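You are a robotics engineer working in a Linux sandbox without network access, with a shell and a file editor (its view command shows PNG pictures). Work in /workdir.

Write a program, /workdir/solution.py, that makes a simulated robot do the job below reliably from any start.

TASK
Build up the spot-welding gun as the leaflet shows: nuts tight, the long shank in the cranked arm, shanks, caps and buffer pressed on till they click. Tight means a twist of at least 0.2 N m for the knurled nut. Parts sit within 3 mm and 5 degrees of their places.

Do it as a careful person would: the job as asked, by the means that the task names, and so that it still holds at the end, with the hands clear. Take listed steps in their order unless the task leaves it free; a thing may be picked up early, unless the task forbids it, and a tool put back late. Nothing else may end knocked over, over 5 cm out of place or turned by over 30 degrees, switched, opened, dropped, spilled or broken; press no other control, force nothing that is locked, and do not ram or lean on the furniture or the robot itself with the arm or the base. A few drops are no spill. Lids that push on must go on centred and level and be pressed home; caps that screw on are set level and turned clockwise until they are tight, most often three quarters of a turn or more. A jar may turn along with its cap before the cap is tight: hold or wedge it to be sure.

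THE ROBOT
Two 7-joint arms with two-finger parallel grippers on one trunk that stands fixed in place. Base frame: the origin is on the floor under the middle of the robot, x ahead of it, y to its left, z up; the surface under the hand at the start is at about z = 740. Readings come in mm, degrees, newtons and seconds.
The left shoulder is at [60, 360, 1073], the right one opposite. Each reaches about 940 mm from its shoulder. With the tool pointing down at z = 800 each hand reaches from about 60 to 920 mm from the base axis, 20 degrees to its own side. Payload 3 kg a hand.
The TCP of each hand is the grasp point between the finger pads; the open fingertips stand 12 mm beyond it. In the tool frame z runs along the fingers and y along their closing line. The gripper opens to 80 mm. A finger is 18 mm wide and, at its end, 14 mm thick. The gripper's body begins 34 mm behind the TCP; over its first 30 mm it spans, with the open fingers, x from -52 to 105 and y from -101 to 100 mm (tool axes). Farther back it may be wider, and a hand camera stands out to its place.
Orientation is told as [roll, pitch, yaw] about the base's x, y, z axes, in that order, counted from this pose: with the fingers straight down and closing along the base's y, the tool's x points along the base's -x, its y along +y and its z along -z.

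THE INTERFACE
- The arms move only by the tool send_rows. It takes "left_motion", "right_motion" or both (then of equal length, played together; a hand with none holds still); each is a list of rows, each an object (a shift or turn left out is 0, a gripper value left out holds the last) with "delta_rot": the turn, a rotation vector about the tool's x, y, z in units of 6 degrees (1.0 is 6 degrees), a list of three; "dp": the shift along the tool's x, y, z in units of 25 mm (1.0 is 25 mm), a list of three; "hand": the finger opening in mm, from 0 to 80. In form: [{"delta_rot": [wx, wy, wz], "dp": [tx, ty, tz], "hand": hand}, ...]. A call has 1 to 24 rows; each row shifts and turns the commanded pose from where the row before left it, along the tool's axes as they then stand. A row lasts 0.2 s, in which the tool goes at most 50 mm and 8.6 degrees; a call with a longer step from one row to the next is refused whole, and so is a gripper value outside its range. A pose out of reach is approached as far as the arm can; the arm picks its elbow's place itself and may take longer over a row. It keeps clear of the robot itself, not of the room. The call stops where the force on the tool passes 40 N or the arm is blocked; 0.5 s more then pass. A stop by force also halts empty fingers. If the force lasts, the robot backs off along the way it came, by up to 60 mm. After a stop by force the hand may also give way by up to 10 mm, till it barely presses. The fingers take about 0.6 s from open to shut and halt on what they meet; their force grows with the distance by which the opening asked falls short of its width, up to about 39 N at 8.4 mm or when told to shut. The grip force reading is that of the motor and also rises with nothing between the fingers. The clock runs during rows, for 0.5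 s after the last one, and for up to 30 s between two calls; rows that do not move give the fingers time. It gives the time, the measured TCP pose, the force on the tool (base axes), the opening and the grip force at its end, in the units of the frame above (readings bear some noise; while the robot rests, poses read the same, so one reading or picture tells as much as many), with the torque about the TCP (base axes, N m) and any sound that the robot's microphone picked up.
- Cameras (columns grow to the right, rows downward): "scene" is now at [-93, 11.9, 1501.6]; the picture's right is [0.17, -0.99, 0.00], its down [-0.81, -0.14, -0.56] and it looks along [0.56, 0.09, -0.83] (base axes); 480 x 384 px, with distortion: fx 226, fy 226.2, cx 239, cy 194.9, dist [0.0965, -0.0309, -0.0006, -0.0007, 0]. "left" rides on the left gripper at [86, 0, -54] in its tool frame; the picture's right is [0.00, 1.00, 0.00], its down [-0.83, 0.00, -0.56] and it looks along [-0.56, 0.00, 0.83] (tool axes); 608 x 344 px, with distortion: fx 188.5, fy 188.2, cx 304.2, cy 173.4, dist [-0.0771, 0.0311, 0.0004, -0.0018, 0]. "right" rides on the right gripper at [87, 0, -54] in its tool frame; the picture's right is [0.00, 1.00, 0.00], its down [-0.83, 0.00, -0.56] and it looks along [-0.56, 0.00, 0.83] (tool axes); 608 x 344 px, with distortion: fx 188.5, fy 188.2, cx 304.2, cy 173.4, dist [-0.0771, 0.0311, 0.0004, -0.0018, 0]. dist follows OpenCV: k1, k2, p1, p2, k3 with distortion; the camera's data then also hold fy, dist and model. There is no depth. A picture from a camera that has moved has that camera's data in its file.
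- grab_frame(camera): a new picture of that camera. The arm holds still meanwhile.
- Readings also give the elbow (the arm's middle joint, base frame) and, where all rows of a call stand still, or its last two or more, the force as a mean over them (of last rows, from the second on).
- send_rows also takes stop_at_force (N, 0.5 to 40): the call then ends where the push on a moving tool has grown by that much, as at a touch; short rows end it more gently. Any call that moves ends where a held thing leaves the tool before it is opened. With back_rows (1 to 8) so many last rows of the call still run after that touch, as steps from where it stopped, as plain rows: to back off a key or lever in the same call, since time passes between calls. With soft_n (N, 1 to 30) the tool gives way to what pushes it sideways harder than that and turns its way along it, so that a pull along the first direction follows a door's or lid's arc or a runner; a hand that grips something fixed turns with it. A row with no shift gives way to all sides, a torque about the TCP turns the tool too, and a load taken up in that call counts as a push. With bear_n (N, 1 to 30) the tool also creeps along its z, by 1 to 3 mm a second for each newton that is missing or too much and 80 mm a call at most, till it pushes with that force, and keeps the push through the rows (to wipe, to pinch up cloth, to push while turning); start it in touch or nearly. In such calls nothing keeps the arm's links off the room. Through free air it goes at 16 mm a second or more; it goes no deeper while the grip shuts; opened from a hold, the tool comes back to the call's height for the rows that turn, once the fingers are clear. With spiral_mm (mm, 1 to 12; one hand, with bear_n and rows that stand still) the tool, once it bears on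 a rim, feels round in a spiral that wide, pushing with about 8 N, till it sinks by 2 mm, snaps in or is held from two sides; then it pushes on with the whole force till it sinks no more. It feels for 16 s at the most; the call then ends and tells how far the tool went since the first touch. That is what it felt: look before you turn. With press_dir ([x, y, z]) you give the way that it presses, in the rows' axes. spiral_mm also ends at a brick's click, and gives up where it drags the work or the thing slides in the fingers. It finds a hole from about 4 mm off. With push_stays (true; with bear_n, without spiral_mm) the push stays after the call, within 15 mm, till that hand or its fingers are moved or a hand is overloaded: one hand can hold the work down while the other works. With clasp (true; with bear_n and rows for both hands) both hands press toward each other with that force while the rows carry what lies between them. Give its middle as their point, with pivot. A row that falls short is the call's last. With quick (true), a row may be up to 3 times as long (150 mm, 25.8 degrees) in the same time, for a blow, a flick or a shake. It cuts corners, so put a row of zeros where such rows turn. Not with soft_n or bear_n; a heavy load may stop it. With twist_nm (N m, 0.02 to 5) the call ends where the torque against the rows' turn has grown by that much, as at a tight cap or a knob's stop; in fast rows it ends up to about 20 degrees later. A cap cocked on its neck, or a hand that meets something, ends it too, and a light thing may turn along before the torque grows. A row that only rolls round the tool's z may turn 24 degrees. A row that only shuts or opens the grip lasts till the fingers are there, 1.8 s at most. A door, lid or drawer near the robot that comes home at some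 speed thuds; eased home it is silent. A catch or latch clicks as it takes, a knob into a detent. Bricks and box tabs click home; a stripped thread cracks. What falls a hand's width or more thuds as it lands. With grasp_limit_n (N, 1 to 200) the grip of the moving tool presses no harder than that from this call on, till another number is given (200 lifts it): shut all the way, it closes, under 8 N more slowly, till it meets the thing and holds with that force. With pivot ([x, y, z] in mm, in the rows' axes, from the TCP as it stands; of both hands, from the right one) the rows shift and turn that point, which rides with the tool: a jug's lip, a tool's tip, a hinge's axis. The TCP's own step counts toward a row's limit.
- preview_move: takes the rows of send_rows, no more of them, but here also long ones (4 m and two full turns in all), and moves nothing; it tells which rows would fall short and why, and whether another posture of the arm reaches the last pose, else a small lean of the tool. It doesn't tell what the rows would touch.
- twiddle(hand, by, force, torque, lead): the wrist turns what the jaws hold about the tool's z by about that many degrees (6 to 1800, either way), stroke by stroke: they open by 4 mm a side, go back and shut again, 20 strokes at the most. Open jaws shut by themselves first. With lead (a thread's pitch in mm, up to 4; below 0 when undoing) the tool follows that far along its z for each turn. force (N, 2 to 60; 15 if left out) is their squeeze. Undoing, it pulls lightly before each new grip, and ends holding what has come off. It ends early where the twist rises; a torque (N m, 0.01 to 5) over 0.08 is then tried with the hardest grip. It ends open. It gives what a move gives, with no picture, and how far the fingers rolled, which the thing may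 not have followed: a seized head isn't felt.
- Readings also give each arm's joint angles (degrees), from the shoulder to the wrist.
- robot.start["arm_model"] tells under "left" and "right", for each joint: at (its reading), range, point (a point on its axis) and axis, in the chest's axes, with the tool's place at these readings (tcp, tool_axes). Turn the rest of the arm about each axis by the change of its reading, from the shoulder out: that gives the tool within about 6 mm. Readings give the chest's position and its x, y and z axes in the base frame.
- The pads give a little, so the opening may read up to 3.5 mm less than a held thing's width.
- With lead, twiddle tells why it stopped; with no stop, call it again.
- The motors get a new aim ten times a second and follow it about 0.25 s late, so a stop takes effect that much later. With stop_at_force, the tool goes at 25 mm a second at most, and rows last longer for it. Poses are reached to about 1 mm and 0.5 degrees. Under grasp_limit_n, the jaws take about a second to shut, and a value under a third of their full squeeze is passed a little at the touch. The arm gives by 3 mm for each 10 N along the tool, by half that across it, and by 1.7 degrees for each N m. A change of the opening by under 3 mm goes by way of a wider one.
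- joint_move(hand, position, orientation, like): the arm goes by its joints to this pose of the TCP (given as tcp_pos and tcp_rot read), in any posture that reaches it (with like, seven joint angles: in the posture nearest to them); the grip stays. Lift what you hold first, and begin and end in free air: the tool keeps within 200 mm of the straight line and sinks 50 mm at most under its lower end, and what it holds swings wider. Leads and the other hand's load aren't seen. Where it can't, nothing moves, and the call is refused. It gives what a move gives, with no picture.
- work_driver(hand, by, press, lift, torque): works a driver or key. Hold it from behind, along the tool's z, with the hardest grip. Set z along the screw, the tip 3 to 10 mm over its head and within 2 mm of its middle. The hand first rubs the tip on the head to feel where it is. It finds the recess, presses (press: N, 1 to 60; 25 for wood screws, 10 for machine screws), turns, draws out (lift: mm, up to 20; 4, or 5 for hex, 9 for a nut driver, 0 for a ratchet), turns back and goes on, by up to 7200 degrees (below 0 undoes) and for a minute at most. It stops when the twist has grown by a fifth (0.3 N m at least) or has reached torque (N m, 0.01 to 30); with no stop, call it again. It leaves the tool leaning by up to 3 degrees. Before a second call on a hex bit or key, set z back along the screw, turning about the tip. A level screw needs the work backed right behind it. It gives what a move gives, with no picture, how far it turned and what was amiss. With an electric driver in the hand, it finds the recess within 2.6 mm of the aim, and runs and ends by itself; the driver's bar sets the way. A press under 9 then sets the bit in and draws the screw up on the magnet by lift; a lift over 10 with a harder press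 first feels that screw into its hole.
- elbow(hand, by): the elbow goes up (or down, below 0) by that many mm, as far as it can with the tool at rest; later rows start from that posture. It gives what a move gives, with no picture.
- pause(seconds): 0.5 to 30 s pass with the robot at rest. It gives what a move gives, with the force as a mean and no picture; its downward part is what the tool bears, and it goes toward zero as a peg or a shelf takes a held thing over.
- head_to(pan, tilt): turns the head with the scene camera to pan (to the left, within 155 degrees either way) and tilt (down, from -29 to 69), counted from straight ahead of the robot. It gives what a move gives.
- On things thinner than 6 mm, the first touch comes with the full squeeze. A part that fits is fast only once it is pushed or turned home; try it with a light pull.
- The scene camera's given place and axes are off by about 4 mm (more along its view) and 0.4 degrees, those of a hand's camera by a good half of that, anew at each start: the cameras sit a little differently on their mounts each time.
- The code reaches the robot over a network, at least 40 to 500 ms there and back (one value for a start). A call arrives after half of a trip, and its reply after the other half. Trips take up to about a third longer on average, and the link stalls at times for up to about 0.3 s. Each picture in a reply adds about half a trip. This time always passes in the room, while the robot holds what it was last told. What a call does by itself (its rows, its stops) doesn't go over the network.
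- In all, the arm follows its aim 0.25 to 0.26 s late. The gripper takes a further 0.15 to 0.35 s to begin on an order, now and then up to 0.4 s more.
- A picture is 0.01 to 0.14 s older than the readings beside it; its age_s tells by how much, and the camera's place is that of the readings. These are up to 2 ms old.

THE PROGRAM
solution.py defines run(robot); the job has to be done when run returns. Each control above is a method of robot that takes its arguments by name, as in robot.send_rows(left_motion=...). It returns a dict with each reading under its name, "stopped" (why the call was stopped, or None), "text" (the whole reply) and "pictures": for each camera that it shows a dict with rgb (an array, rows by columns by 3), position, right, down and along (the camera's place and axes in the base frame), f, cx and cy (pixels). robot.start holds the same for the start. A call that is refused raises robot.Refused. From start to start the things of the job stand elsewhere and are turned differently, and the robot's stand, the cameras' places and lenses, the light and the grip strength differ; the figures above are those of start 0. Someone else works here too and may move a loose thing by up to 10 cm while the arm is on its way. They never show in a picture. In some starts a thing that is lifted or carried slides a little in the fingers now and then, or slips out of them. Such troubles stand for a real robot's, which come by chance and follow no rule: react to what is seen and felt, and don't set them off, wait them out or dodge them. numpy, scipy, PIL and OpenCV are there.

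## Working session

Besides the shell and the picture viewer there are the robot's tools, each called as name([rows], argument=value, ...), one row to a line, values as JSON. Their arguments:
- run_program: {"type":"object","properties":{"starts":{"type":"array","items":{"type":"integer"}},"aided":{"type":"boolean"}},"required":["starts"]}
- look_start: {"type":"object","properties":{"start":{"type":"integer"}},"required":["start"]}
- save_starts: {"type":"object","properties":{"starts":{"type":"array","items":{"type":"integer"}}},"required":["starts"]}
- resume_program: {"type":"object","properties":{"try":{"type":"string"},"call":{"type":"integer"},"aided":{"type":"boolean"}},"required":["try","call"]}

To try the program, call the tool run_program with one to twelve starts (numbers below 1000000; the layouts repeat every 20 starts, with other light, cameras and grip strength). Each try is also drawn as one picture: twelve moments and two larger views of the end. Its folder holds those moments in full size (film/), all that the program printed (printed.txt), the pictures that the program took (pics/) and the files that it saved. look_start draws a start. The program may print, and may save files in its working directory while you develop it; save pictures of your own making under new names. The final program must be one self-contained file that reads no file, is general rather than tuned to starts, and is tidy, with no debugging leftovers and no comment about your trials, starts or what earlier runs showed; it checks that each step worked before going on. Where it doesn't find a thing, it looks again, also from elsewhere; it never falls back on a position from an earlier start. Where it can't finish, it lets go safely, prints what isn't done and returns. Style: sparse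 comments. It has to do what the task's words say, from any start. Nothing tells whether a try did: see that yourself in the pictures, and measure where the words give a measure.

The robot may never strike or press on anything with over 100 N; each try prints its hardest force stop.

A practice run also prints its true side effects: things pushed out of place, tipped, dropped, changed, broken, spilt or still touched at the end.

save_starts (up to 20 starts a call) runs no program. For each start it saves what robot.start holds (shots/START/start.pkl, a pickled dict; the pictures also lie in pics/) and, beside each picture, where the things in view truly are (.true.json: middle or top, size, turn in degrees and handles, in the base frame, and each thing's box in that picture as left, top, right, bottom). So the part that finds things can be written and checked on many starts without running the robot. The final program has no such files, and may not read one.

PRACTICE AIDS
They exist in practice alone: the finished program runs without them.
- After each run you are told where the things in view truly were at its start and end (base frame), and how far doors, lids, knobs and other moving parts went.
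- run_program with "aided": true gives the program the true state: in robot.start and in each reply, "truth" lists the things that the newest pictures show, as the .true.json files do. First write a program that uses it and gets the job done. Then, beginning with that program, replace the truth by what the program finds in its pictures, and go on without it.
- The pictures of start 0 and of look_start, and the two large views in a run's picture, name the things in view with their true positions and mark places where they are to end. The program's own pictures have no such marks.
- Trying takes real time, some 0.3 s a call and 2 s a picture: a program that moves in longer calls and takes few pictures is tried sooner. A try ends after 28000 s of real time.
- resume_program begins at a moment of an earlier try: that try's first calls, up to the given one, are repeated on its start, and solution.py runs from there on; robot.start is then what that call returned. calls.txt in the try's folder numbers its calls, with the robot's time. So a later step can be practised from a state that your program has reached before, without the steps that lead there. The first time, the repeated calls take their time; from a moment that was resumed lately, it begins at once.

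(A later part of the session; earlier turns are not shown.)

```bash
cd /workdir && cat src/e_plan.py src/f_move.py
```

```text
# ---------------------------------------------------------------- the bench and the ways to take hold of things

def at(x, y, z, yaw=0):
    return shift(x, y, z) @ turn(Z, yaw)


def across(angle):
    return turn(Z, angle)[:3, 0]


# Where a part is pinched: the point, the closing line (None on a round part), the width there,
# how far the fingertips may go past the point, and a cost for the less handy ones.
HOLDS = {
    'straight arm': [((x, 0, 10), Y, 16, 7, abs(x + 63) / 6) for x in (-63, -53, -73, -85)],
    'clamp plate': [((x, 0, 5), Y, 24, 4, abs(x) / 12) for x in (0, -12, 12, -22, 22)] + [((0, 0, 5), X, 66, 4, 2)],
    'nut': [((0, 0, 10), None, 25.2, 6, 0), ((0, 0, 11.5), None, 25.2, 3, 2)],
    'buffer': [((0, 0, 11), None, 18, 7, 0), ((0, 0, 13), None, 18, 4, 1.5), ((0, 0, 5), None, 18, 4, 3)],
    'washer': [((0, 0, 2.4), None, 34, 2, 0)],
    'sleeve': [((0, 0, 21), None, 19.6, 8, 0), ((0, 0, 25), None, 19.6, 4, 1.5)],
    'cranked arm': [((*s * across(151)[:2], 10), across(61), 37.4 - s / 8, 7, abs(s - 63) / 6) for s in (63, 56, 48)],
    'large bush': [((0, 0, 22), None, 30, 4, 0), ((0, 0, 5), None, 17.4, 4, 2)],
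    'small bush': [((0, 0, 12), None, 20, 4, 0), ((0, 0, 2), None, 11.4, 3, 3)],
    'pin': [((0, 0, 33), None, 18, 4, 0)],
    'side plate': [((x, 0, 5), Y, 32, 4, abs(x) / 12) for x in (0, -12, 12, -24, 24)],
    'shunt': [((-87, 10.3, 7), across(46), 14, 5.5, 0), ((-76, 3.7, 7), across(70), 14, 5.5, 0.5),
              ((-94, 20.7, 7), across(22), 14, 5.5, 0.5)],
    'short shank': [((0, 0, 27), None, 16, 4, 0)],
    'long shank': [((0, 0, 33), None, 16, 4, 0)],
    'cap': [((0, 0, 11), None, 16, 4, 0)],
}
ROUND = {name for name, holds in HOLDS.items() if holds[0][1] is None}
# One that lies on its side can also be taken by its two ends.
for _name in ROUND - {'washer'}:
    _length = SHAPES[_name].points[:, 2].max()
    HOLDS[_name].append(((0, 0, _length / 2), Z, _length, 4, 3))
TWO_WAY = {'clamp plate', 'side plate'}
# These tip in the fingers unless the hand stands square over them.
HEAVY = {'straight arm', 'cranked arm', 'shunt'}
# The tilts at which a part can lie, the handiest first.
RESTS = {'nut': (0, 90, 180), 'buffer': (0, 90, 180), 'sleeve': (0, 90), 'large bush': (0, 73, 180), 'small bush': (0, 67, 180),
         'pin': (0, 79, 180), 'short shank': (90,), 'long shank': (90,), 'cap': (90, 0, 180), 'clamp plate': (0, 90)}
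# How far over its seat a part may be let go.
DROPS = {'washer': (0, 8, 14), 'sleeve': (0, 6), 'large bush': (3,), 'small bush': (3,)}
PITCHES = (0, 10, -10, 18, -18, 25, -25, 32, -31, 39, -36, 45, 52)


class Part:
    def __init__(self, name, pose):
        self.name, self.shape, self.pose = name, SHAPES[name], pose
        self.step = None
        self.just_found = self.strayed = False

    @property
    def centre(self):
        return apply(self.pose, self.shape.centre)

    @property
    def floor(self):
        return apply(self.pose, self.shape.points)[:, 2].min()

    @property
    def lying(self):
        return self.name in ROUND and abs(self.pose[2, 2]) < 0.8

    def overlaps(self, other):
        return any(b.shape.distance(apply(inv(b.pose) @ a.pose, [s.centre for s in a.shape.solids])).min() < 2
                   for a, b in ((self, other), (other, self)))


@functools.cache
def part_bulk(name):
    return Bulk([(s, np.eye(4)) for s in SHAPES[name].solids])


class Bench:
    def __init__(self, gun, tray, leaflet):
        self.gun, self.tray, self.leaflet = gun, tray, leaflet
        self.outline, self.parts, self.step = None, [], None

    def things(self, without=None):
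        fixed = [(GUN, self.gun), (TRAY, self.tray), (LEAFLET, self.leaflet)]
        return fixed + [(p.shape, p.pose) for p in self.parts if p is not without]

    def loose(self, name=None):
        return [p for p in self.parts if p.step is None and name in (None, p.name)]

    def fitted(self, name):
        return next(p for p in self.parts if p.step and p.name == name)

    def seat(self, step):
        T = (self.gun if step.host == 'gun' else self.fitted(step.host).pose) @ step.seat
        if step.name == 'shunt':
            terminal = apply(self.gun, (*STUDS['terminal'][:2], 55))
            T = at(*terminal, heading(apply(T, (*FAR_LUG, 0)) - terminal) - heading(FAR_LUG))
        return T

    def move_host(self, host, pose):
        host.pose = pose
        for part in self.parts:
            if part.step and part.step.host == host.name:
                part.pose = self.seat(part.step)

    def obstacles(self, near, reach, without=None, above=0):
        """The solids within reach of a point that stand higher than a level."""
        placed = [(s, T) for shape, T in self.things(without) for s in shape.solids
                  if norm(apply(T, s.centre) - near) < reach + s.radius and apply(T, s.points)[:, 2].max() > above]
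        return Bulk(placed or [(LEAFLET.solids[0], self.leaflet)])

    def headroom(self, part, things=None):
        """How well the part clears what overhangs it when it is lifted straight up."""
        floor, reach = part.floor, 50 + part.shape.radius
        over = [(s, T) for shape, T in things or self.things(part) for s in shape.solids
                if norm(apply(T, s.centre) - part.centre) < reach + s.radius and apply(T, s.points)[:, 2].min() > floor + 4]
        return min(Bulk(over).clearance(part_bulk(part.name), shift(0, 0, h) @ part.pose) for h in (8, 20, 32, 45)) if over else 25

    def margin(self, part, T):
        """How far inside the bench's edges the part would be."""
        return -self.outline.distance(apply(T, part.shape.points)).max()

    @contextlib.contextmanager
    def supposing(self, part, pose):
        before, part.pose = part.pose, pose
        yield
        part.pose = before


def spun_to(pose, direction):
    """The pose of a round part, turned about its own axis till its y lies toward the direction."""
    return pose @ turn(Z, heading(direction @ pose[:3, :3]) - 90)


def on_bench(shape, T, level=BENCH_LEVEL):
    return shift(0, 0, level - apply(T, shape.points)[:, 2].min()) @ T


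def crowding(clearance, needed=1.0):
    return np.inf if clearance < needed else 4 * (max(0, 9 - clearance) / 8) ** 2


def effort(arm, T):
    strain = arm.strain(T)
    return np.inf if strain > 1 else 2 * strain ** 2 + 2 * strain ** 6


def fingertip_drop(tool, width):
    """How far the lowest corner of the fingers lies below the middle of their ends."""
    return 9 * abs(tool[2, 0]) + (width / 2 + 18) * abs(tool[2, 1])


class Grip:
    """One way to take a part: the tool's pose, the opening on the way in, and the part's pose in the tool."""

    def __init__(self, arm, part, pose, hold, tool):
        self.arm, self.part, self.pose, self.hold, self.tool = arm, part, pose, hold, tool
        point, _, self.width, past, cost = hold
        self.cost, self.opening, self.quality = np.inf, None, None
        aside, _, ahead = (apply(pose, point) - tool[:3, 3]) @ tool[:3, :3]
        pitch, roll = np.degrees(np.arcsin(tool[2, :2]))
        lowest = tool[2, 3] + 12 * tool[2, 2] - fingertip_drop(tool, self.width)
        if abs(aside) < 5 and (2 if part.lying else -1) < 12 - ahead < past + 0.01 and lowest > part.floor + 0.69 and abs(roll) < 35:
            skew = min(angle_between(tool[:3, 2], -pose[:3, 2]) / 3, 4) if part.name in HEAVY else 0
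            self.cost = (cost + skew + (pitch / 28) ** 2 + 0.3 * (pitch < -1) + abs(roll) / 8 + (aside / 4) ** 2
                         + (past - 12 + ahead) / 4 + effort(arm, tool))
            if self.cost < np.inf:
                self.cost += arm.awkwardness(tool)

    def held(self):
        return inv(self.tool) @ (self.pose if self.hold[1] is not None else spun_to(self.pose, self.tool[:3, 1]))

    @property
    def key(self):
        return self.arm.name, (self.held * (20, 20, 20, 0.5)).round().astype(int).tobytes()

    def varied(self, v):
        point = apply(self.pose, self.hold[0])
        tool = turned_about(self.tool, point, self.tool[:3, 1], 4 * v[0]) @ shift(2 * v[1], 0, v[2])
        if self.hold[1] is None:
            tool = turned_about(tool, point, self.pose[:3, 2], 4 * v[3])
        return Grip(self.arm, self.part, self.pose, self.hold, tool)


def grip_poses(part, pose, point, closing):
    """The tool's poses with its fingers on either side of the point."""
    if closing is None:
        level = spun_to(pose, np.cross(Z, pose[:3, 2] + 1e-3 * X))
        spins = [half + s for half in (0, 180) for s in (0, 6, -6, 11, -11, 17, -17)] if part.lying else range(0, 360, 15)
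        lines = [level[:3, :3] @ across(90 + spin) for spin in spins]
    else:
        lines = [side * pose[:3, :3] @ closing for side in (1, -1)]
    return [tool_pose(point, heading(line) - 90, pitch, np.degrees(np.arcsin(line[2])))
            for line in lines if abs(line[2]) < 0.57 for pitch in PITCHES]


def grips(bench, arms, part):
    """The grips within reach, the handiest first."""
    poses, floor, found = [part.pose], part.floor, []
    if part.name == 'sleeve' and part.lying:
        poses.append(turned_about(part.pose, part.centre, Z, 180))
    for pose, hold in itertools.product(poses if bench.headroom(part) > -2.5 else [], HOLDS[part.name]):
        point, closing, width, past, _ = hold
        for tool in grip_poses(part, pose, apply(pose, point), closing):
            depth = min(past, (tool[2, 3] - floor - 0.7 - fingertip_drop(tool, width)) / -tool[2, 2])
            found += [Grip(arm, part, pose, hold, tool @ shift(0, 0, depth - 12)) for arm in arms]
    return sorted((g for g in found if g.cost < np.inf), key=lambda g: g.cost)


def hand_room(around, tool, gap, needed=1):
    """The hand's clearance at the pose and on its way down to it."""
    room = 25
    for height in (0, 12, 26, 45):
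        if room >= needed:
            room = min(room, around.clearance(hand_bulk(round(gap)), shift(0, 0, height) @ tool))
    return room


def room_cost(around, floor, tool, width, slack):
    """The cost of the hand's nearness to other things, and the widest safe opening."""
    best = np.inf, width + slack[-1]
    if hand_bulk(None).lowest(tool) > floor + 3:
        for extra in slack:
            cost = crowding(hand_room(around, tool, width + extra)) + (slack[0] - extra) / 6
            best = min(best, (cost, width + extra))
            if cost < 0.5:
                break
    return best


def fouls_part(grip):
    hand = hand_bulk(round(grip.width + 2) if grip.part.name in ROUND else None)
    return hand.clearance(part_bulk(grip.part.name), grip.held) < 0.3


def grip_room(around, grip):
    if fouls_part(grip):
        return np.inf
    cost, grip.opening = room_cost(around, grip.part.floor, grip.tool, grip.width, (14, 9, 5))
    return cost


def surroundings(bench, part):
    return bench.obstacles(part.centre, 260, part, part.floor + 1)


def with_eased(bench, part, options):
    """The grips, and with them the most promising ones shifted and leaned into what room there is."""
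    around, starts = surroundings(bench, part), []

    def tightness(grip):
        if grip.cost == np.inf or hand_bulk(None).lowest(grip.tool) < part.floor + 3 or fouls_part(grip):
            return np.inf
        return grip.cost + 2 * crowding(hand_room(around, grip.tool, grip.width + 6, -4), -np.inf)

    for _, grip in cheapest((tightness(g), g) for g in options):
        if len(starts) < 10 and all(g.arm is not grip.arm or apart(g.tool, grip.tool) > 35 for g in starts):
            starts.append(grip)
    return sorted(options + [climb(tightness, g, Grip.varied, 120)[1] for g in starts], key=lambda g: g.cost)


def free_grips(bench, part, options):
    """The grips that have room, with their costs."""
    around = surroundings(bench, part)
    for grip in options:
        cost = grip.cost + grip_room(around, grip)
        if cost < np.inf:
            yield cost, grip


def best_way_in(grip, held, target, around):
    """The cost of bringing the held part to its place, the part's pose there, and how far over it to let go."""
    name, options, best = grip.part.name, [], (np.inf, None, 0)
    for spin in range(0, 360, 15) if name in ROUND else (0, 180) if name in TWO_WAY else (0,):
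        tool = target @ turn(Z, spin) @ inv(held)
        lean = angle_between(tool[:3, 2], -Z)
        if lean < 70 and abs(tool[2, 1]) < 0.55:
            options.append((effort(grip.arm, tool) + (lean / 40) ** 2 + 6 * abs(tool[2, 1]) + grip.arm.awkwardness(tool), tool))
    for (cost, tool), drop in itertools.product(cheapest(options), DROPS.get(name, (0,))):
        if cost + drop / 8 < best[0]:
            cost += drop / 8 + room_cost(around, BENCH_LEVEL, shift(0, 0, drop + 2) @ tool, grip.width, (7,))[0] / 2
            if cost < best[0]:
                best = cost, tool @ held, drop
    return best


def plan_direct(bench, part, options, target, bound=np.inf):
    """The cost of the best grip that both lifts the part and brings it to the target, and that grip."""
    here, there = surroundings(bench, part), bench.obstacles(target[:3, 3], 330, part)
    ways, best = {}, (bound, None)
    for grip in options:
        if grip.cost >= best[0]:
            break
        if grip.key not in ways:
            ways[grip.key] = best_way_in(grip, grip.held, target, there)[0]
        if grip.cost + ways[grip.key] < best[0]:
            best = least(best, (grip.cost + ways[grip.key] + grip_room(here, grip), grip))
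    return best if best[1] else (np.inf, None)


LEANS = np.array([tool_pose((0, 0, 0), 0, pitch, roll) for pitch in range(-60, 61, 2) for roll in range(-24, 25, 6)])


def set_downs(name, width, held):
    """How the held part can be set on the bench: the cost, its pose when let go, and the pose it comes to rest in."""
    shape, poses, options = SHAPES[name], LEANS @ held, []
    up = poses[:, 2, :3]
    rests = [(0, 0), (0, 180)] if name in TWO_WAY | {'washer', 'sleeve'} else [(0, RESTS.get(name, (0,))[0])]
    for rank, rest in rests + list(enumerate(RESTS.get(name, ())))[1:]:
        leeway = 2 if (name, rest) == ('pin', 0) else 18 if name in ROUND - {'washer'} and not rest % 180 else 32
        side = unit(up * (1, 1, 0) if name in ROUND else up * Y)
        wanted = np.sin(np.radians(rest)) * side + np.cos(np.radians(rest)) * Z
        off = np.degrees(np.arccos(np.clip((up * wanted).sum(1), -1, 1)))
        costs = 9 * rank + (off / 12) ** 2 + 2 * (1 + LEANS[:, 2, 2]) + 3 * abs(LEANS[:, 2, 1])
        for k in sorted(np.flatnonzero(off <= leeway), key=costs.__getitem__):
            if options and costs[k] > options[0][0]:
                break
            T = on_bench(shape, shift(-apply(poses[k], shape.centre)) @ poses[k])
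            body = hand_bulk(None).lowest(T @ inv(held)) - BENCH_LEVEL
            if body > 3.5 and hand_bulk(round(width + 8)).lowest(T @ inv(held)) > BENCH_LEVEL + 0.3:
                fallen = turned_about(T, apply(T, shape.centre), unit(np.cross(T[:3, :3] @ wanted[k], Z)), off[k])
                options = cheapest(options + [(costs[k] + crowding(body) / 2, T, on_bench(shape, fallen))], 1)
    return options


def free_spots(bench, arms, part, near):
    P = level_grid(200, 900, -600, 800, BENCH_LEVEL + 4, 25).reshape(-1, 3)
    room = np.min([shape.distance(apply(inv(T), P)) for shape, T in bench.things(part) + [(GUN_SPACE, bench.gun)]]
                  + [-bench.outline.distance(P)], 0)
    need = min(part.shape.radius, 50) + 22
    options = [(sum(min(effort(arm, tool_pose(p)), 4) for arm in arms) + norm(p - near) / 250 + 4 * need / r, p)
               for p, r in zip(P, room) if r > need]
    spots = []
    for _, p in cheapest(options):
        if all(norm(p - q) > 45 for q in spots):
            spots.append(p)
    return [p * (1, 1, 0) for p in spots]


def best_set_down(bench, arms, grip, held, target, onward):
    """A free spot for the held part: the cost, its pose when let go and at rest. onward() rates the pose at rest."""
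    part, options = grip.part, []
    around = bench.obstacles(target[:3, 3], 2000, part)
    for cost, T, rest in set_downs(part.name, grip.width, held):
        for rank, spot in enumerate(free_spots(bench, arms, part, target[:3, 3])):
            placings = [at(*spot, yaw) for yaw in range(0, 360, 30)]
            placings = cheapest((effort(grip.arm, S @ T @ inv(held)) + grip.arm.awkwardness(S @ T @ inv(held)), S) for S in placings)
            roomy = [(c, S) for c, S in placings if bench.margin(part, S @ T) > 18 and around.clearance(part_bulk(part.name), S @ T) > 15
                     and around.clearance(hand_bulk(round(grip.width + 14)), S @ T @ inv(held)) > 8]
            for c, S in roomy[:1] if part.name in ROUND and rest[2, 2] > 0.9 else roomy[::3]:
                with bench.supposing(part, S @ rest):
                    options.append((cost + c + rank / 10 + onward(), S @ T, S @ rest))
            if len(cheapest(options)) >= 4 or len(options) > 24:
                break
    return least((np.inf, None, None), *options)


def anywhere(bench, arms, grip):
    """A pose for the held part on a free spot, with the hand upright."""
    tools = [tool_pose(spot, yaw) for spot in free_spots(bench, arms, grip.part, grip.arm.pose[:3, 3])[:5] for yaw in range(0, 360, 30)]
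    around = bench.obstacles(tools[0][:3, 3], 2000, grip.part)
    poses = [on_bench(grip.part.shape, tool @ grip.held) for tool in tools]
    return min(poses, key=lambda T: effort(grip.arm, T @ inv(grip.held)) + max(0, 12 - bench.margin(grip.part, T))
               + max(0, 12 - around.clearance(part_bulk(grip.part.name), T))
               + max(0, 8 - around.clearance(hand_bulk(round(grip.width + 14)), T @ inv(grip.held))))


def grip_cost(bench, arms, part):
    return min([cost for cost, _ in itertools.islice(free_grips(bench, part, grips(bench, arms, part)), 6)] + [np.inf])


def onward_cost(bench, arms, part, target):
    """What it takes to go on from where the part lies; a round one may have to be turned over first."""
    cost = plan_direct(bench, part, grips(bench, arms, part), target, 20)[0]
    return min(cost, 14 + grip_cost(bench, arms, part)) if part.name in ROUND and part.pose[2, 2] < 0.8 else cost


def plan_relay(bench, arms, part, options, target):
    """The cost of the best grip for setting the part down the right way up and in easier reach, and that grip."""
    seen, plans = {}, []
    for cost, grip in free_grips(bench, part, options):
        if grip.key not in seen:
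            seen[grip.key] = set_downs(part.name, grip.width, grip.held)
        plans += [(cost + way[0], cost, grip) for way in seen[grip.key]]
    for _, cost, grip in cheapest(plans, 3):
        cost += best_set_down(bench, arms, grip, grip.held, target, lambda: onward_cost(bench, arms, part, target))[0]
        if cost < np.inf:
            return cost, grip
    return np.inf, None


def plan_drag(bench, arms, part, target):
    """For a part that lies too tight for the fingers: the cost, arm, tool pose and shift to slide it out by a fingertip."""
    around = bench.obstacles(part.centre, 420, part, part.floor + 1)
    presses = []
    for rank, point in enumerate([part.shape.centre] if part.name in ROUND else [hold[0] for hold in HOLDS[part.name][:5]]):
        over = apply(part.pose, point) + 200 * Z
        top = over[2] - min(s.entry(apply(inv(part.pose), over), -part.pose[2:3, :3])[0] for s in part.shape.solids)
        for arm, yaw, pitch in itertools.product(arms, range(0, 360, 15), (0, 12, -12, 22, -22, 32)):
            tool = tool_pose((*over[:2], top + 9 * abs(np.sin(np.radians(pitch)))), yaw, pitch) @ shift(0, 0, -12)
            cost = effort(arm, tool) + arm.awkwardness(tool) + (pitch / 20) ** 2 + rank / 2
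            if cost < np.inf:
                presses.append((cost + room_cost(around, part.floor, tool, 0, (2,))[0], arm, tool))
    ways = heading(part.pose[:3, 2]) + np.array([0, 180]) if part.lying else range(0, 360, 30)
    start, options = min(around.clearance(part_bulk(part.name), part.pose), 8), []
    for way in ways:
        usable = cheapest(presses, 25)
        for length in range(15, 211, 15):
            move = shift(length * across(way))
            usable = [(c, arm, tool) for c, arm, tool in usable
                      if arm.strain(move @ tool) < 1 and around.clearance(hand_bulk(2), move @ tool) > 1]
            room = around.clearance(part_bulk(part.name), move @ part.pose)
            if not usable or room < start - 1.5 or bench.margin(part, move @ part.pose) < 15:
                break
            if length % 30 == 0:
                with bench.supposing(part, move @ part.pose):
                    cost = grip_cost(bench, arms, part)
                options.append((usable[0][0] + cost + length / 60 + crowding(room / 2, -5), *usable[0][1:], move))
                if cost < 1.5:
                    break
    return least((np.inf,), *options)


def at_height(T, z):
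    return shift(0, 0, z - T[2, 3]) @ T


def route(bench, arm, goal, gap):
    """A way up, and a way round and down to the goal, that keep the hand and its load clear of everything."""
    start, load = arm.aim, arm.load
    around = bench.obstacles(goal[:3, 3], 2000, load and load.part)
    moving = [(s, np.eye(4)) for s in finger_solids(gap) + HAND_BODY]
    moving = Bulk(moving + ([(s, load.held) for s in load.part.shape.solids] if load else []))
    best = -np.inf, None
    for height, inward in sorted(itertools.product((70, 100, 135, 170, 230, 320, 400), (0, 60, 120, -60)),
                                 key=lambda o: o[0] + 1.5 * abs(o[1])):
        A, B = (at_height(T, max(T[2, 3], BENCH_LEVEL + height)) for T in (start, goal))
        swing = eased(arm.arc(A, B, inward), 42)
        room = min(min(around.clearance(moving, T), moving.lowest(T) - BENCH_LEVEL - 15) for T in [A] + swing)
        room -= 100 * max(0, max(map(arm.strain, swing)) - max(0.9, arm.strain(start), arm.strain(goal)))
        if room > best[0]:
            rise = straight(start, A, 30) if A[2, 3] > start[2, 3] + 1 else []
            sink = straight(B, goal, 30) if B[2, 3] > goal[2, 3] + 1 else []
            best = room, rise, swing + sink
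        if room > 18:
            break
    return best[1:]


def vantage(bench, arm, point, distance, swing=0):
    """The cost and pose for a look at a point, from the shoulder's side or swung round from there."""
    wish = heading(point - arm.shoulder) + swing
    options = []
    for turned, pitch, farther in itertools.product(range(-180, 180, 30), (0, 15, 30), (0, 50)):
        T = tool_pose(point, wish + turned, pitch) @ shift(-CAMERA - (distance + farther) * SIGHT)
        options.append((2 * effort(arm, T) + abs(turned) / 60 + pitch / 20 + farther / 40, T))
    around = bench.obstacles(point, 500)
    for cost, T in sorted(options, key=lambda o: o[0]):
        if cost < np.inf and around.clearance(hand_bulk(80), T) > 20:
            eye = apply(T, CAMERA)
            if not GUN.blocks(apply(inv(bench.gun), eye), apply(inv(bench.gun), [point + 12 * Z]))[0] or point[2] > BENCH_LEVEL + 30:
                return cost, T
    return np.inf, None
```

```bash
cd /workdir && cat src/g_find.py src/h_parts.py src/k_steps.py
```

```text
# ---------------------------------------------------------------- finding things

HUES = {'red': (0, 13), 'copper': (37, 13), 'brass': (76, 13), 'green': (137, 22)}


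def ramp(v, low, high):
    return np.clip((v - low) / (high - low), 0, 1)


def bench_colour(views):
    P = level_grid(300, 850, -450, 700, BENCH_LEVEL, 10).reshape(-1, 3)
    colours = np.vstack([v.sample(v.project(P[v.sees(P)])) for v in views if v.sees(P).any()])
    blueness = np.log(colours[:, 2] + 4) - np.log(colours[:, 0] + 4)
    return np.median(colours[blueness > np.percentile(blueness, 60)], 0)


def paint_maps(view, paints):
    """How well each pixel matches each paint, with the bench's blue as the white balance."""
    r, g, b = np.log((view.img + 4) / (view.balance + 4).astype(np.float32)).transpose(2, 0, 1)
    light, u, v = (r + g + b) / 3, r - g - 0.14, g - b - 0.135
    strength, hue = ramp(np.hypot(u, v), 0.12, 0.26), np.degrees(np.arctan2(v, u))
    blue = ramp(-(u + v) * 0.707, 0.05, 0.13) * (1 - ramp(np.abs(u - v), 0.12, 0.25))
    neutral = (1 - blue) * (1 - strength)
    maps = {'bench': blue, 'steel': neutral, 'grey': neutral, 'black': neutral * ramp(-light, -0.1, 0.15),
            'white': neutral * ramp(light, 0.3, 0.6), 'silver': neutral * ramp(light, -0.1, 0.3)}
    if 'grey' in paints and view.expected is not None:
        shaded = ramp(cv2.dilate(light, np.ones((31, 31))) - light, 0.2, 0.45)
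        maps['grey'] = neutral * np.where(view.expected == PAINTS.index('bench'), 1, shaded)
    for paint in set(paints) & set(HUES):
        maps[paint] = strength * np.exp(-0.5 * (wrap(hue - HUES[paint][0]) / HUES[paint][1]) ** 4)
    return np.dstack([maps[paint] for paint in paints]).astype(np.float32)


def probe_search(views, probes, poses):
    """The pose at which groups of points (paint, weight, points) fall best on their paints."""
    total = np.zeros(len(poses))
    for view in views:
        maps = paint_maps(view, [paint for paint, _, _ in probes])
        placed = inv(view.T) @ poses
        for k, (_, weight, P) in enumerate(probes):
            uv = view.pixels((P @ placed[:, :3, :3].transpose(0, 2, 1) + placed[:, None, :3, 3]).astype(np.float32))
            total += weight * np.where(view.holds(uv), view.sample(uv, maps[..., k].copy()), 0.3).mean(1)
    return poses[total.argmax()]


def pose_grid(centre, reach, step, turns):
    offsets = level_grid(-reach[0], reach[0], -reach[1], reach[1], 0, step).reshape(-1, 3)
    poses = np.repeat([centre @ turn(Z, a) for a in turns], len(offsets), 0)
    poses[:, :3, 3] += np.tile(offsets, (len(turns), 1))
    return poses


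def rim(x0, x1, y0, y1, z=0, spacing=25):
    return outline_mark([(x0, y0, z), (x1, y0, z), (x1, y1, z), (x0, y1, z)], spacing)[0]


def leaflet_points(u, t):
    return np.array([(a, 162 * b, 263 * b) for a in u for b in t])


GUN_PROBES = [('steel', 1, rim(-138, 160, -114, 79, 9)), ('bench', 1, rim(-156, 180, -133, 98)),
              ('copper', 0.4, np.array([(x, -100, 35) for x in range(-30, 75, 12)] + [(x, -54, 55) for x in (32, 55, 75)]))]
TRAY_PROBES = [('white', 1, rim(-88, 88, -87, 87, 8)), ('white', -1, rim(-104, 104, -103, 103, 4)),
               ('copper', 0.3, np.array([(x, y, 16) for x in CRADLES for y in (-65, -57)]))]
LEAFLET_PROBES = [('white', 1, np.vstack([leaflet_points(range(-200, 201, 25), [0.02]),
                                          leaflet_points((-205, 205), np.arange(0.05, 1, 0.1))])),
                  ('white', -1, np.vstack([leaflet_points(range(-200, 201, 25), [-0.04]),
                                           leaflet_points((-224, 224), np.arange(0.05, 1, 0.1))]))]


def coarse_pose(views, probes, guess, reach, turns):
    T = probe_search(views, probes, pose_grid(guess, reach, 12, range(-turns, turns + 1, 6)))
    return probe_search(views, probes, pose_grid(T, (12, 12), 3, np.arange(-6, 6.1, 1.5)))


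def find_fixtures(views):
    gun = coarse_pose(views, GUN_PROBES, at(620, 100, BENCH_LEVEL, -90), (300, 300), 24)
    tray = coarse_pose(views, TRAY_PROBES, gun @ shift(330, 0, 0), (200, 180), 30)
    leaflet = coarse_pose(views, LEAFLET_PROBES, gun @ shift(-40, 160, 0), (90, 200), 24)
    return gun, tray, leaflet


def calibrate(views, gun, tray, reaches=(8, 6, 4, 3, 2)):
    """Fits the camera's seat on the hand together with the poses of gun and tray."""
    def poses(x):
        return twist(x[:6]), gun @ at(*x[6:10]), tray @ at(x[10], x[11], x[8], x[12])

    def scene(x):
        mount, gun, tray = poses(x)
        return [(v, v.given @ mount, shape, T) for v in views for shape, T in ((GUN, gun), (TRAY, tray))]

    mount, gun, tray = poses(align(scene, (2, 2, 3, 0.2, 0.2, 0.2, 9, 9, 0.3, 3, 9, 9, 3), reaches))
    for view in views:
        view.T = view.given @ mount
    return mount, gun, tray


def closer_pose(views, probes, T):
    return probe_search(views, probes, pose_grid(T, (28, 28), 4, range(-6, 7, 2)))


def best_of_neighbours(views, shape, T):
    """Guards against a fit that has caught on edges which run beside the right ones."""
    poses = [fit(views, shape, T @ shift(x, y, 0), (3, 3, 0, 0, 0, 1), (3, 2, 1.5)) for x in (-5, 0, 5) for y in (-5, 0, 5)]
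    return max(poses, key=lambda T: edge_score(views, shape, T)[0])


# The paints in front of which each paint does not show.
HIDDEN_BY = {'copper': ['copper'], 'brass': ['brass'], 'red': ['red'], 'green': ['green'], 'black': ['black', 'grey'],
             'grey': ['grey', 'black', 'silver', 'steel'], 'silver': ['grey', 'silver', 'steel', 'white']}
BORES = {'sleeve': 6, 'washer': 6, 'large bush': 6, 'small bush': 4.2, 'nut': 4.2}
CELL = 4


def paints_of(shape):
    return sorted({s.paint for s in shape.solids} & set(HIDDEN_BY))


def evidence(view, paints):
    """For each paint and pixel: whether it shows, and whether it could be told from the known things there."""
    telling = [~np.isin(view.expected, [PAINTS.index(p) for p in HIDDEN_BY[paint] + [None]]) for paint in paints]
    telling = np.dstack([cv2.erode(t.astype(np.float32), np.ones((5, 5))) for t in telling])
    return paint_maps(view, paints), telling


def bench_outline(views):
    """The bench top, as a solid over all the ground that the pictures show in its colour."""
    P = level_grid(100, 1200, -800, 1000, BENCH_LEVEL, 8)
    votes = np.zeros(P.shape[:2], np.float32)
    for view in views:
        ok = view.sees(P.reshape(-1, 3)).reshape(votes.shape) & (norm(P - view.eye) < 600)
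        votes[ok] += view.sample(view.project(P[ok]), paint_maps(view, ['bench'])[..., 0]) - 0.5
    solid = cv2.morphologyEx((votes > 0.2).astype(np.uint8), cv2.MORPH_OPEN, np.ones((4, 4)))
    _, labels, stats, _ = cv2.connectedComponentsWithStats(solid)
    return Solid(prism(P[np.isin(labels, np.flatnonzero(stats[1:, 4] > 400) + 1)][:, :2], 0, 2000), edges=False)


class Volume:
    """Cells of the space over the bench, each with the pictures' agreement that a paint is there."""

    def __init__(self, views, paints, outline, centre, reach, height):
        low = np.maximum(centre - reach, outline.points.min(0))
        high = np.minimum(centre + reach, outline.points.max(0))
        ground = level_grid(low[0], high[0], low[1], high[1], BENCH_LEVEL + CELL / 2, CELL)
        self.size = (*ground.shape[:2], height // CELL)
        ground = ground.reshape(-1, 3).astype(np.float32)
        self.P = (ground[:, None] + CELL * np.outer(range(self.size[2]), Z).astype(np.float32)).reshape(-1, 3)
        over_bench = np.concatenate([outline.distance(rows) < 0 for rows in np.array_split(ground, 20)])
        doubt, weight = np.zeros((2, len(paints), len(self.P)), np.float32)
        for view in views:
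            shows, telling = (maps.transpose(2, 0, 1).copy() for maps in evidence(view, paints))
            for columns in np.array_split(np.flatnonzero(over_bench & (norm(ground - view.eye) < 420)), 12):
                index = (columns[:, None] * self.size[2] + np.arange(self.size[2])).ravel()
                uv, distance = view.project(self.P[index]), norm(self.P[index] - view.eye)
                ok = view.holds(uv) & (distance < np.minimum(view.sample(uv, view.depth) + 2, 400))
                index, uv, nearness = index[ok], uv[ok], (200 / distance[ok]) ** 2
                for k in range(len(paints)):
                    w = view.sample(uv, telling[k]) * nearness
                    doubt[k, index] += w * (1 - view.sample(uv, shows[k]))
                    weight[k, index] += w
        self.cells = {paint: np.exp(-3 * d / (w + 1e-3)) * w / (w + 0.1) for paint, d, w in zip(paints, doubt, weight)}

    def remove(self, part):
        ground = self.P[::self.size[2]] * (1, 1, 0)
        near = np.flatnonzero(norm((ground - part.centre)[:, :2]) < part.shape.radius + 8)
        distance = np.min([part.shape.distance(apply(inv(part.pose), ground[near] + z * Z)) for z in (part.floor + 4, part.centre[2])], 0)
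        for cells in self.cells.values():
            cells.reshape(len(ground), -1)[near[distance < 7]] = 0

    def matches(self, name, rotation):
        """The scores and places at which the part, so turned, fills cells of its paints and has none around it."""
        groups = template(name, rotation)
        paint, inside, _ = groups[0]
        anchor = inside[norm(inside - inside.mean(0)).argmin()]
        strides = np.array([self.size[1] * self.size[2], self.size[2], 1])
        index = np.flatnonzero(self.cells[paint] > 0.4)
        level = index % self.size[2] - anchor[2]
        ok = (level >= 0) & (level + max(g[1][:, 2].max() for g in groups) < self.size[2])
        index, score = index[ok], -0.01 * level[ok]
        for paint, inside, around in groups:
            for probes, weight in ((inside, 1), (around, -1)):
                offsets = (probes - anchor) @ strides
                score += weight / len(groups) / len(probes) * sum(self.cells[paint].take(index + k, mode='clip') for k in offsets)
        return score, self.P[index] - CELL * (anchor + Z / 2)


def standing(name, rotation):
    """The part's pose, so turned, with its middle over the origin and its lowest point at zero."""
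    shape, T = SHAPES[name], turn(Z, rotation[1]) @ turn(X, rotation[0])
    return shift(*-apply(T, shape.centre)[:2], -apply(T, shape.points)[:, 2].min()) @ T


@functools.cache
def template(name, rotation):
    shape, T = SHAPES[name], standing(name, rotation)
    corners = apply(T, shape.points) / CELL
    low, high = np.floor(corners.min(0) - (2, 2, 0)).astype(int), np.ceil(corners.max(0) + (3, 3, 0)).astype(int)
    cells = np.indices(high - low).reshape(3, -1).T + low
    P = apply(inv(T), (cells + Z / 2) * CELL)
    distances = np.array([s.distance(P) for s in shape.solids])
    groups = []
    for paint in paints_of(shape):
        own = distances[[s.paint == paint for s in shape.solids]].min(0)
        inside = cells[(own < 0.5) & (norm(P[:, :2]) >= BORES.get(name, 0))]
        around = cells[(own < 8) & (distances.min(0) > 3.5) & (cells[:, 2] >= inside[:, 2].min()) & (cells[:, 2] <= inside[:, 2].max())]
        groups.append((paint, *(np.random.default_rng(0).permutation(c)[:70] for c in (inside, around))))
    return groups


def rotations(name):
    if name not in ROUND:
        return [(0, yaw) for yaw in range(0, 180 if name in TWO_WAY else 360, 5)]
    return [(tilt, yaw) for tilt in RESTS.get(name, (0,)) for yaw in (range(0, 360, 20) if tilt % 180 else (0,))]


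def candidates(volume, name, count):
    """The likeliest poses of a part: for each of a few places, the best of each way to lie there."""
    found = []
    for rotation in rotations(name):
        score, places = volume.matches(name, rotation)
        for _ in range(count):
            if len(score) and score.max() > 0.15:
                k = score.argmax()
                found.append((score[k], rotation, places[k]))
                score[norm((places - places[k])[:, :2]) < 18] = 0
    found.sort(key=lambda f: -f[0])
    for _ in range(count):
        here = [f for f in found if norm((f[2] - found[0][2])[:2]) < 18]
        found = found and [f for f in found if norm((f[2] - found[0][2])[:2]) >= 18]
        taken = []
        for score, (tilt, yaw), place in here:
            alike = [y for t, y in taken if t == tilt]
            if score > here[0][0] - 0.3 and len(alike) < 2 and all(abs(wrap(y - yaw)) > 70 for y in alike):
                taken.append((tilt, yaw))
                yield shift(place) @ standing(name, (tilt, yaw))


def rested(shape, T, things):
    """The pose brought onto each surface under the part that is near enough to bear it."""
    floor, under = apply(T, shape.points)[:, 2].min(), apply(T, shape.centre)
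    levels = set()
    for other, pose in things:
        for solid in other.solids:
            top = apply(pose, solid.points)[:, 2].max()
            if abs(top - floor) < 10 and solid.distance(apply(inv(pose), [(*under[:2], top - 0.5)]))[0] < 0:
                levels.add(round(top, 1))
    levels = levels or [BENCH_LEVEL if floor < BENCH_LEVEL + 10 else floor]
    return [shift(0, 0, level - floor) @ T for level in levels]


def nearest_views(views, point, count):
    seeing = [v for v in views if v.sees((point + 10 * unit(v.eye - point))[None], border=8)[0]]
    return sorted(seeing, key=lambda v: norm(v.eye - point))[:count]


def paint_score(views, shape, T):
    """The share of the part's outline with its paint on the inside, less that with the paint outside too."""
    paints, total, count = paints_of(shape), 6.0, 12.0
    for view in views:
        uv = [view.project(apply(T, s.points)) for s in shape.solids]
        low = np.clip(np.vstack(uv).min(0).astype(int) - 8, 0, view.size)
        high = np.clip(np.vstack(uv).max(0).astype(int) + 9, 0, view.size)
        if (high - low).min() < 8:
            continue
        window = view.window(low, high)
        shows, telling = evidence(window, paints)
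        in_sight = window.depth > norm(apply(T, shape.centre) - view.eye) - shape.radius / 3
        masks = np.zeros((len(uv), *in_sight.shape), np.uint8)
        for mask, points in zip(masks, uv):
            cv2.fillConvexPoly(mask, cv2.convexHull(((points - low) * 8).astype(np.int32)), 1, shift=3)
        whole = cv2.dilate(masks.max(0), np.ones((3, 3)))
        for k, paint in enumerate(paints):
            own = masks[[s.paint == paint for s in shape.solids]].max(0)
            inside = cv2.erode(own, np.ones((3, 3))) * telling[..., k] * in_sight
            outside = cv2.dilate(own, np.ones((11, 11))) * (1 - whole) * telling[..., k] * in_sight
            total += (inside * shows[..., k]).sum()
            count += inside.sum() + (outside * shows[..., k]).sum()
    return total / count


def match(views, shape, T):
    return np.sqrt(edge_score(views, shape, T)[0]) * paint_score(views, shape, T)


def refined(views, name, T, doubt):
    """The pose that fits the pictures best near T, and how well it fits."""
    shape = SHAPES[name]
    upright = name in ROUND and abs(T[2, 2]) > 0.95
    spread = (doubt, doubt, 0.3, 0, 0, 0 if upright else doubt * 90 / shape.radius)
    T = fit(views, shape, T, spread, (5, 3, 2, 1.5) if doubt > 2 else (2.5, 1.5, 1.5))
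    return T, match(views, shape, T)


def height_seen(views, shape, seat, top):
    """How well the pictures show the part on the axis of its seat, at most so far up, and its pose there."""
    options = []
    for height in np.arange(0, top + 4, 4):
        pose = fit(views, shape, seat @ shift(0, 0, height), (0.3, 0.3, 2, 0, 0, 0), (3, 2, 1.5), about=seat)
        options.append((match(views, shape, pose) + 0.05 * (height == 0), pose))
    return max(options, key=lambda o: o[0])


def sightings(volume, views, bench, name, count):
    found, things, step = [], bench.things(), bench.step
    if step and step.name == name:
        near = nearest_views(views, apply(bench.seat(step), SHAPES[name].centre), 4)
        quality, pose = height_seen(near, SHAPES[name], bench.seat(step), step.gates[0])
        found.append((quality + 0.05, Part(name, pose)))
    for T in [T for guess in candidates(volume, name, count) for T in rested(SHAPES[name], guess, things)]:
        near = nearest_views(views, apply(T, SHAPES[name].centre), 4)
        if near:
            part = Part(name, T)
            part.pose, quality = refined(near, name, T, 3)
            found.append((quality + 0.05 * (T[2, 2] > 0.99), part))
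    return found


def identify(bench, views, names, centre, reach, height=48, sure=0):
    """Looks for the named parts among what the bench's known things do not explain; the surest go first."""
    for view in views:
        view.expect(bench.things())
    paints = sorted({paint for name in names for paint in paints_of(SHAPES[name])})
    volume = Volume(views, paints, bench.outline, centre, reach, height)
    names, parts = list(names), []
    for needed, large in ((0.5, True), (0.7, False), (0.6, False), (0.52, False), (0.42, True), (0.45, False)):
        found = [f for name in set(names) if (name not in ROUND) == large and needed >= sure
                 for f in sightings(volume, views, bench, name, 1 if large else names.count(name) + 2)]
        for quality, part in sorted(found, key=lambda f: -f[0]):
            if quality > needed and part.name in names and not any(part.overlaps(other) for other in parts):
                part.pose = refined(nearest_views(views, part.centre, 7), part.name, part.pose, 3)[0]
                parts.append(part)
                names.remove(part.name)
                volume.remove(part)
    return parts


# ---------------------------------------------------------------- the leaflet's steps

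# The part, what it sits on, its pose there, the heights over that seat at which it has to find a hole or a stud,
# and how it is made fast.
Step = collections.namedtuple('Step', 'name host seat gates fixing', defaults=[None])
FIXED_SOCKET = shift(-168.2, -3.3, 10) @ turn(X, -90)
MOVING_SOCKET = shift(-174.2, 39.3, 10) @ turn(X, 90)
STEPS = [
    Step('straight arm', 'gun', at(-6, -100, 35), (46, 31)),
    Step('clamp plate', 'gun', at(-6, -100, 55), (26, 11)),
    Step('nut', 'gun', at(-6, -100, 65), (16,), 'screw'),
    Step('buffer', 'gun', at(*PEG, 34.5), (13,), 'click'),
    Step('washer', 'gun', at(0, 0, 30), (56, 41)),
    Step('sleeve', 'gun', at(64, 0, 30), (56, 41)),
    Step('cranked arm', 'gun', at(0, 0, 35), (51, 36)),
    Step('large bush', 'gun', at(0, 0, 35), (51, 36, 20)),
    Step('small bush', 'cranked arm', at(*LINK, 10), (10,)),
    Step('pin', 'cranked arm', at(*LINK, -4), (28, 13.3)),
    Step('side plate', 'gun', at(32, 0, 60), (26, 11)),
    Step('nut', 'gun', at(0, 0, 70), (16,), 'screw'),
    Step('nut', 'gun', at(64, 0, 70), (16,), 'screw'),
    Step('shunt', 'cranked arm', at(38, -54, 20), (20,)),
    Step('nut', 'gun', at(38, -54, 59.2), (16,), 'screw'),
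    Step('nut', 'cranked arm', at(*CRANK_STUD, 24.2), (16,), 'screw'),
    Step('short shank', 'straight arm', FIXED_SOCKET, (15.3,), 'click'),
    Step('long shank', 'cranked arm', MOVING_SOCKET, (15.3,), 'click'),
    Step('cap', 'straight arm', FIXED_SOCKET @ shift(0, 0, 29.9), (7.5,), 'click'),
    Step('cap', 'cranked arm', MOVING_SOCKET @ shift(0, 0, 43.9), (7.5,), 'click'),
]
KIT = [step.name for step in STEPS]


def choose(bench, arms, parts, target):
    """What to do next to bring one of the parts to the target: ('fit' or 'relay', grip), ('drag', part, ...) or None."""
    best = np.inf, None
    options = {part: grips(bench, arms, part) for part in parts}
    for part in sorted(parts, key=lambda p: -p.pose[2, 2] * 500 + norm(p.centre - target[:3, 3])):
        cost, grip = plan_direct(bench, part, options[part], target, best[0] - 0.5)
        best = least(best, (cost, ('fit', grip)))
    for part in parts:
        if best[0] > 5:
            options[part] = with_eased(bench, part, options[part])
            cost, grip = plan_direct(bench, part, options[part], target, best[0])
            best = least(best, (cost, ('fit', grip)))
        if best[0] > 9:
            cost, grip = plan_relay(bench, arms, part, options[part], target)
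            best = least(best, (cost + 4, ('relay', grip)))
        if best[0] > 9 and (part.lying or part.name not in ROUND) and grip_cost(bench, arms, part) > 6:
            cost, *drag = plan_drag(bench, arms, part, target)
            best = least(best, (cost + 6 + 9 * part.lying, ('drag', part, *drag)))
    return best
```

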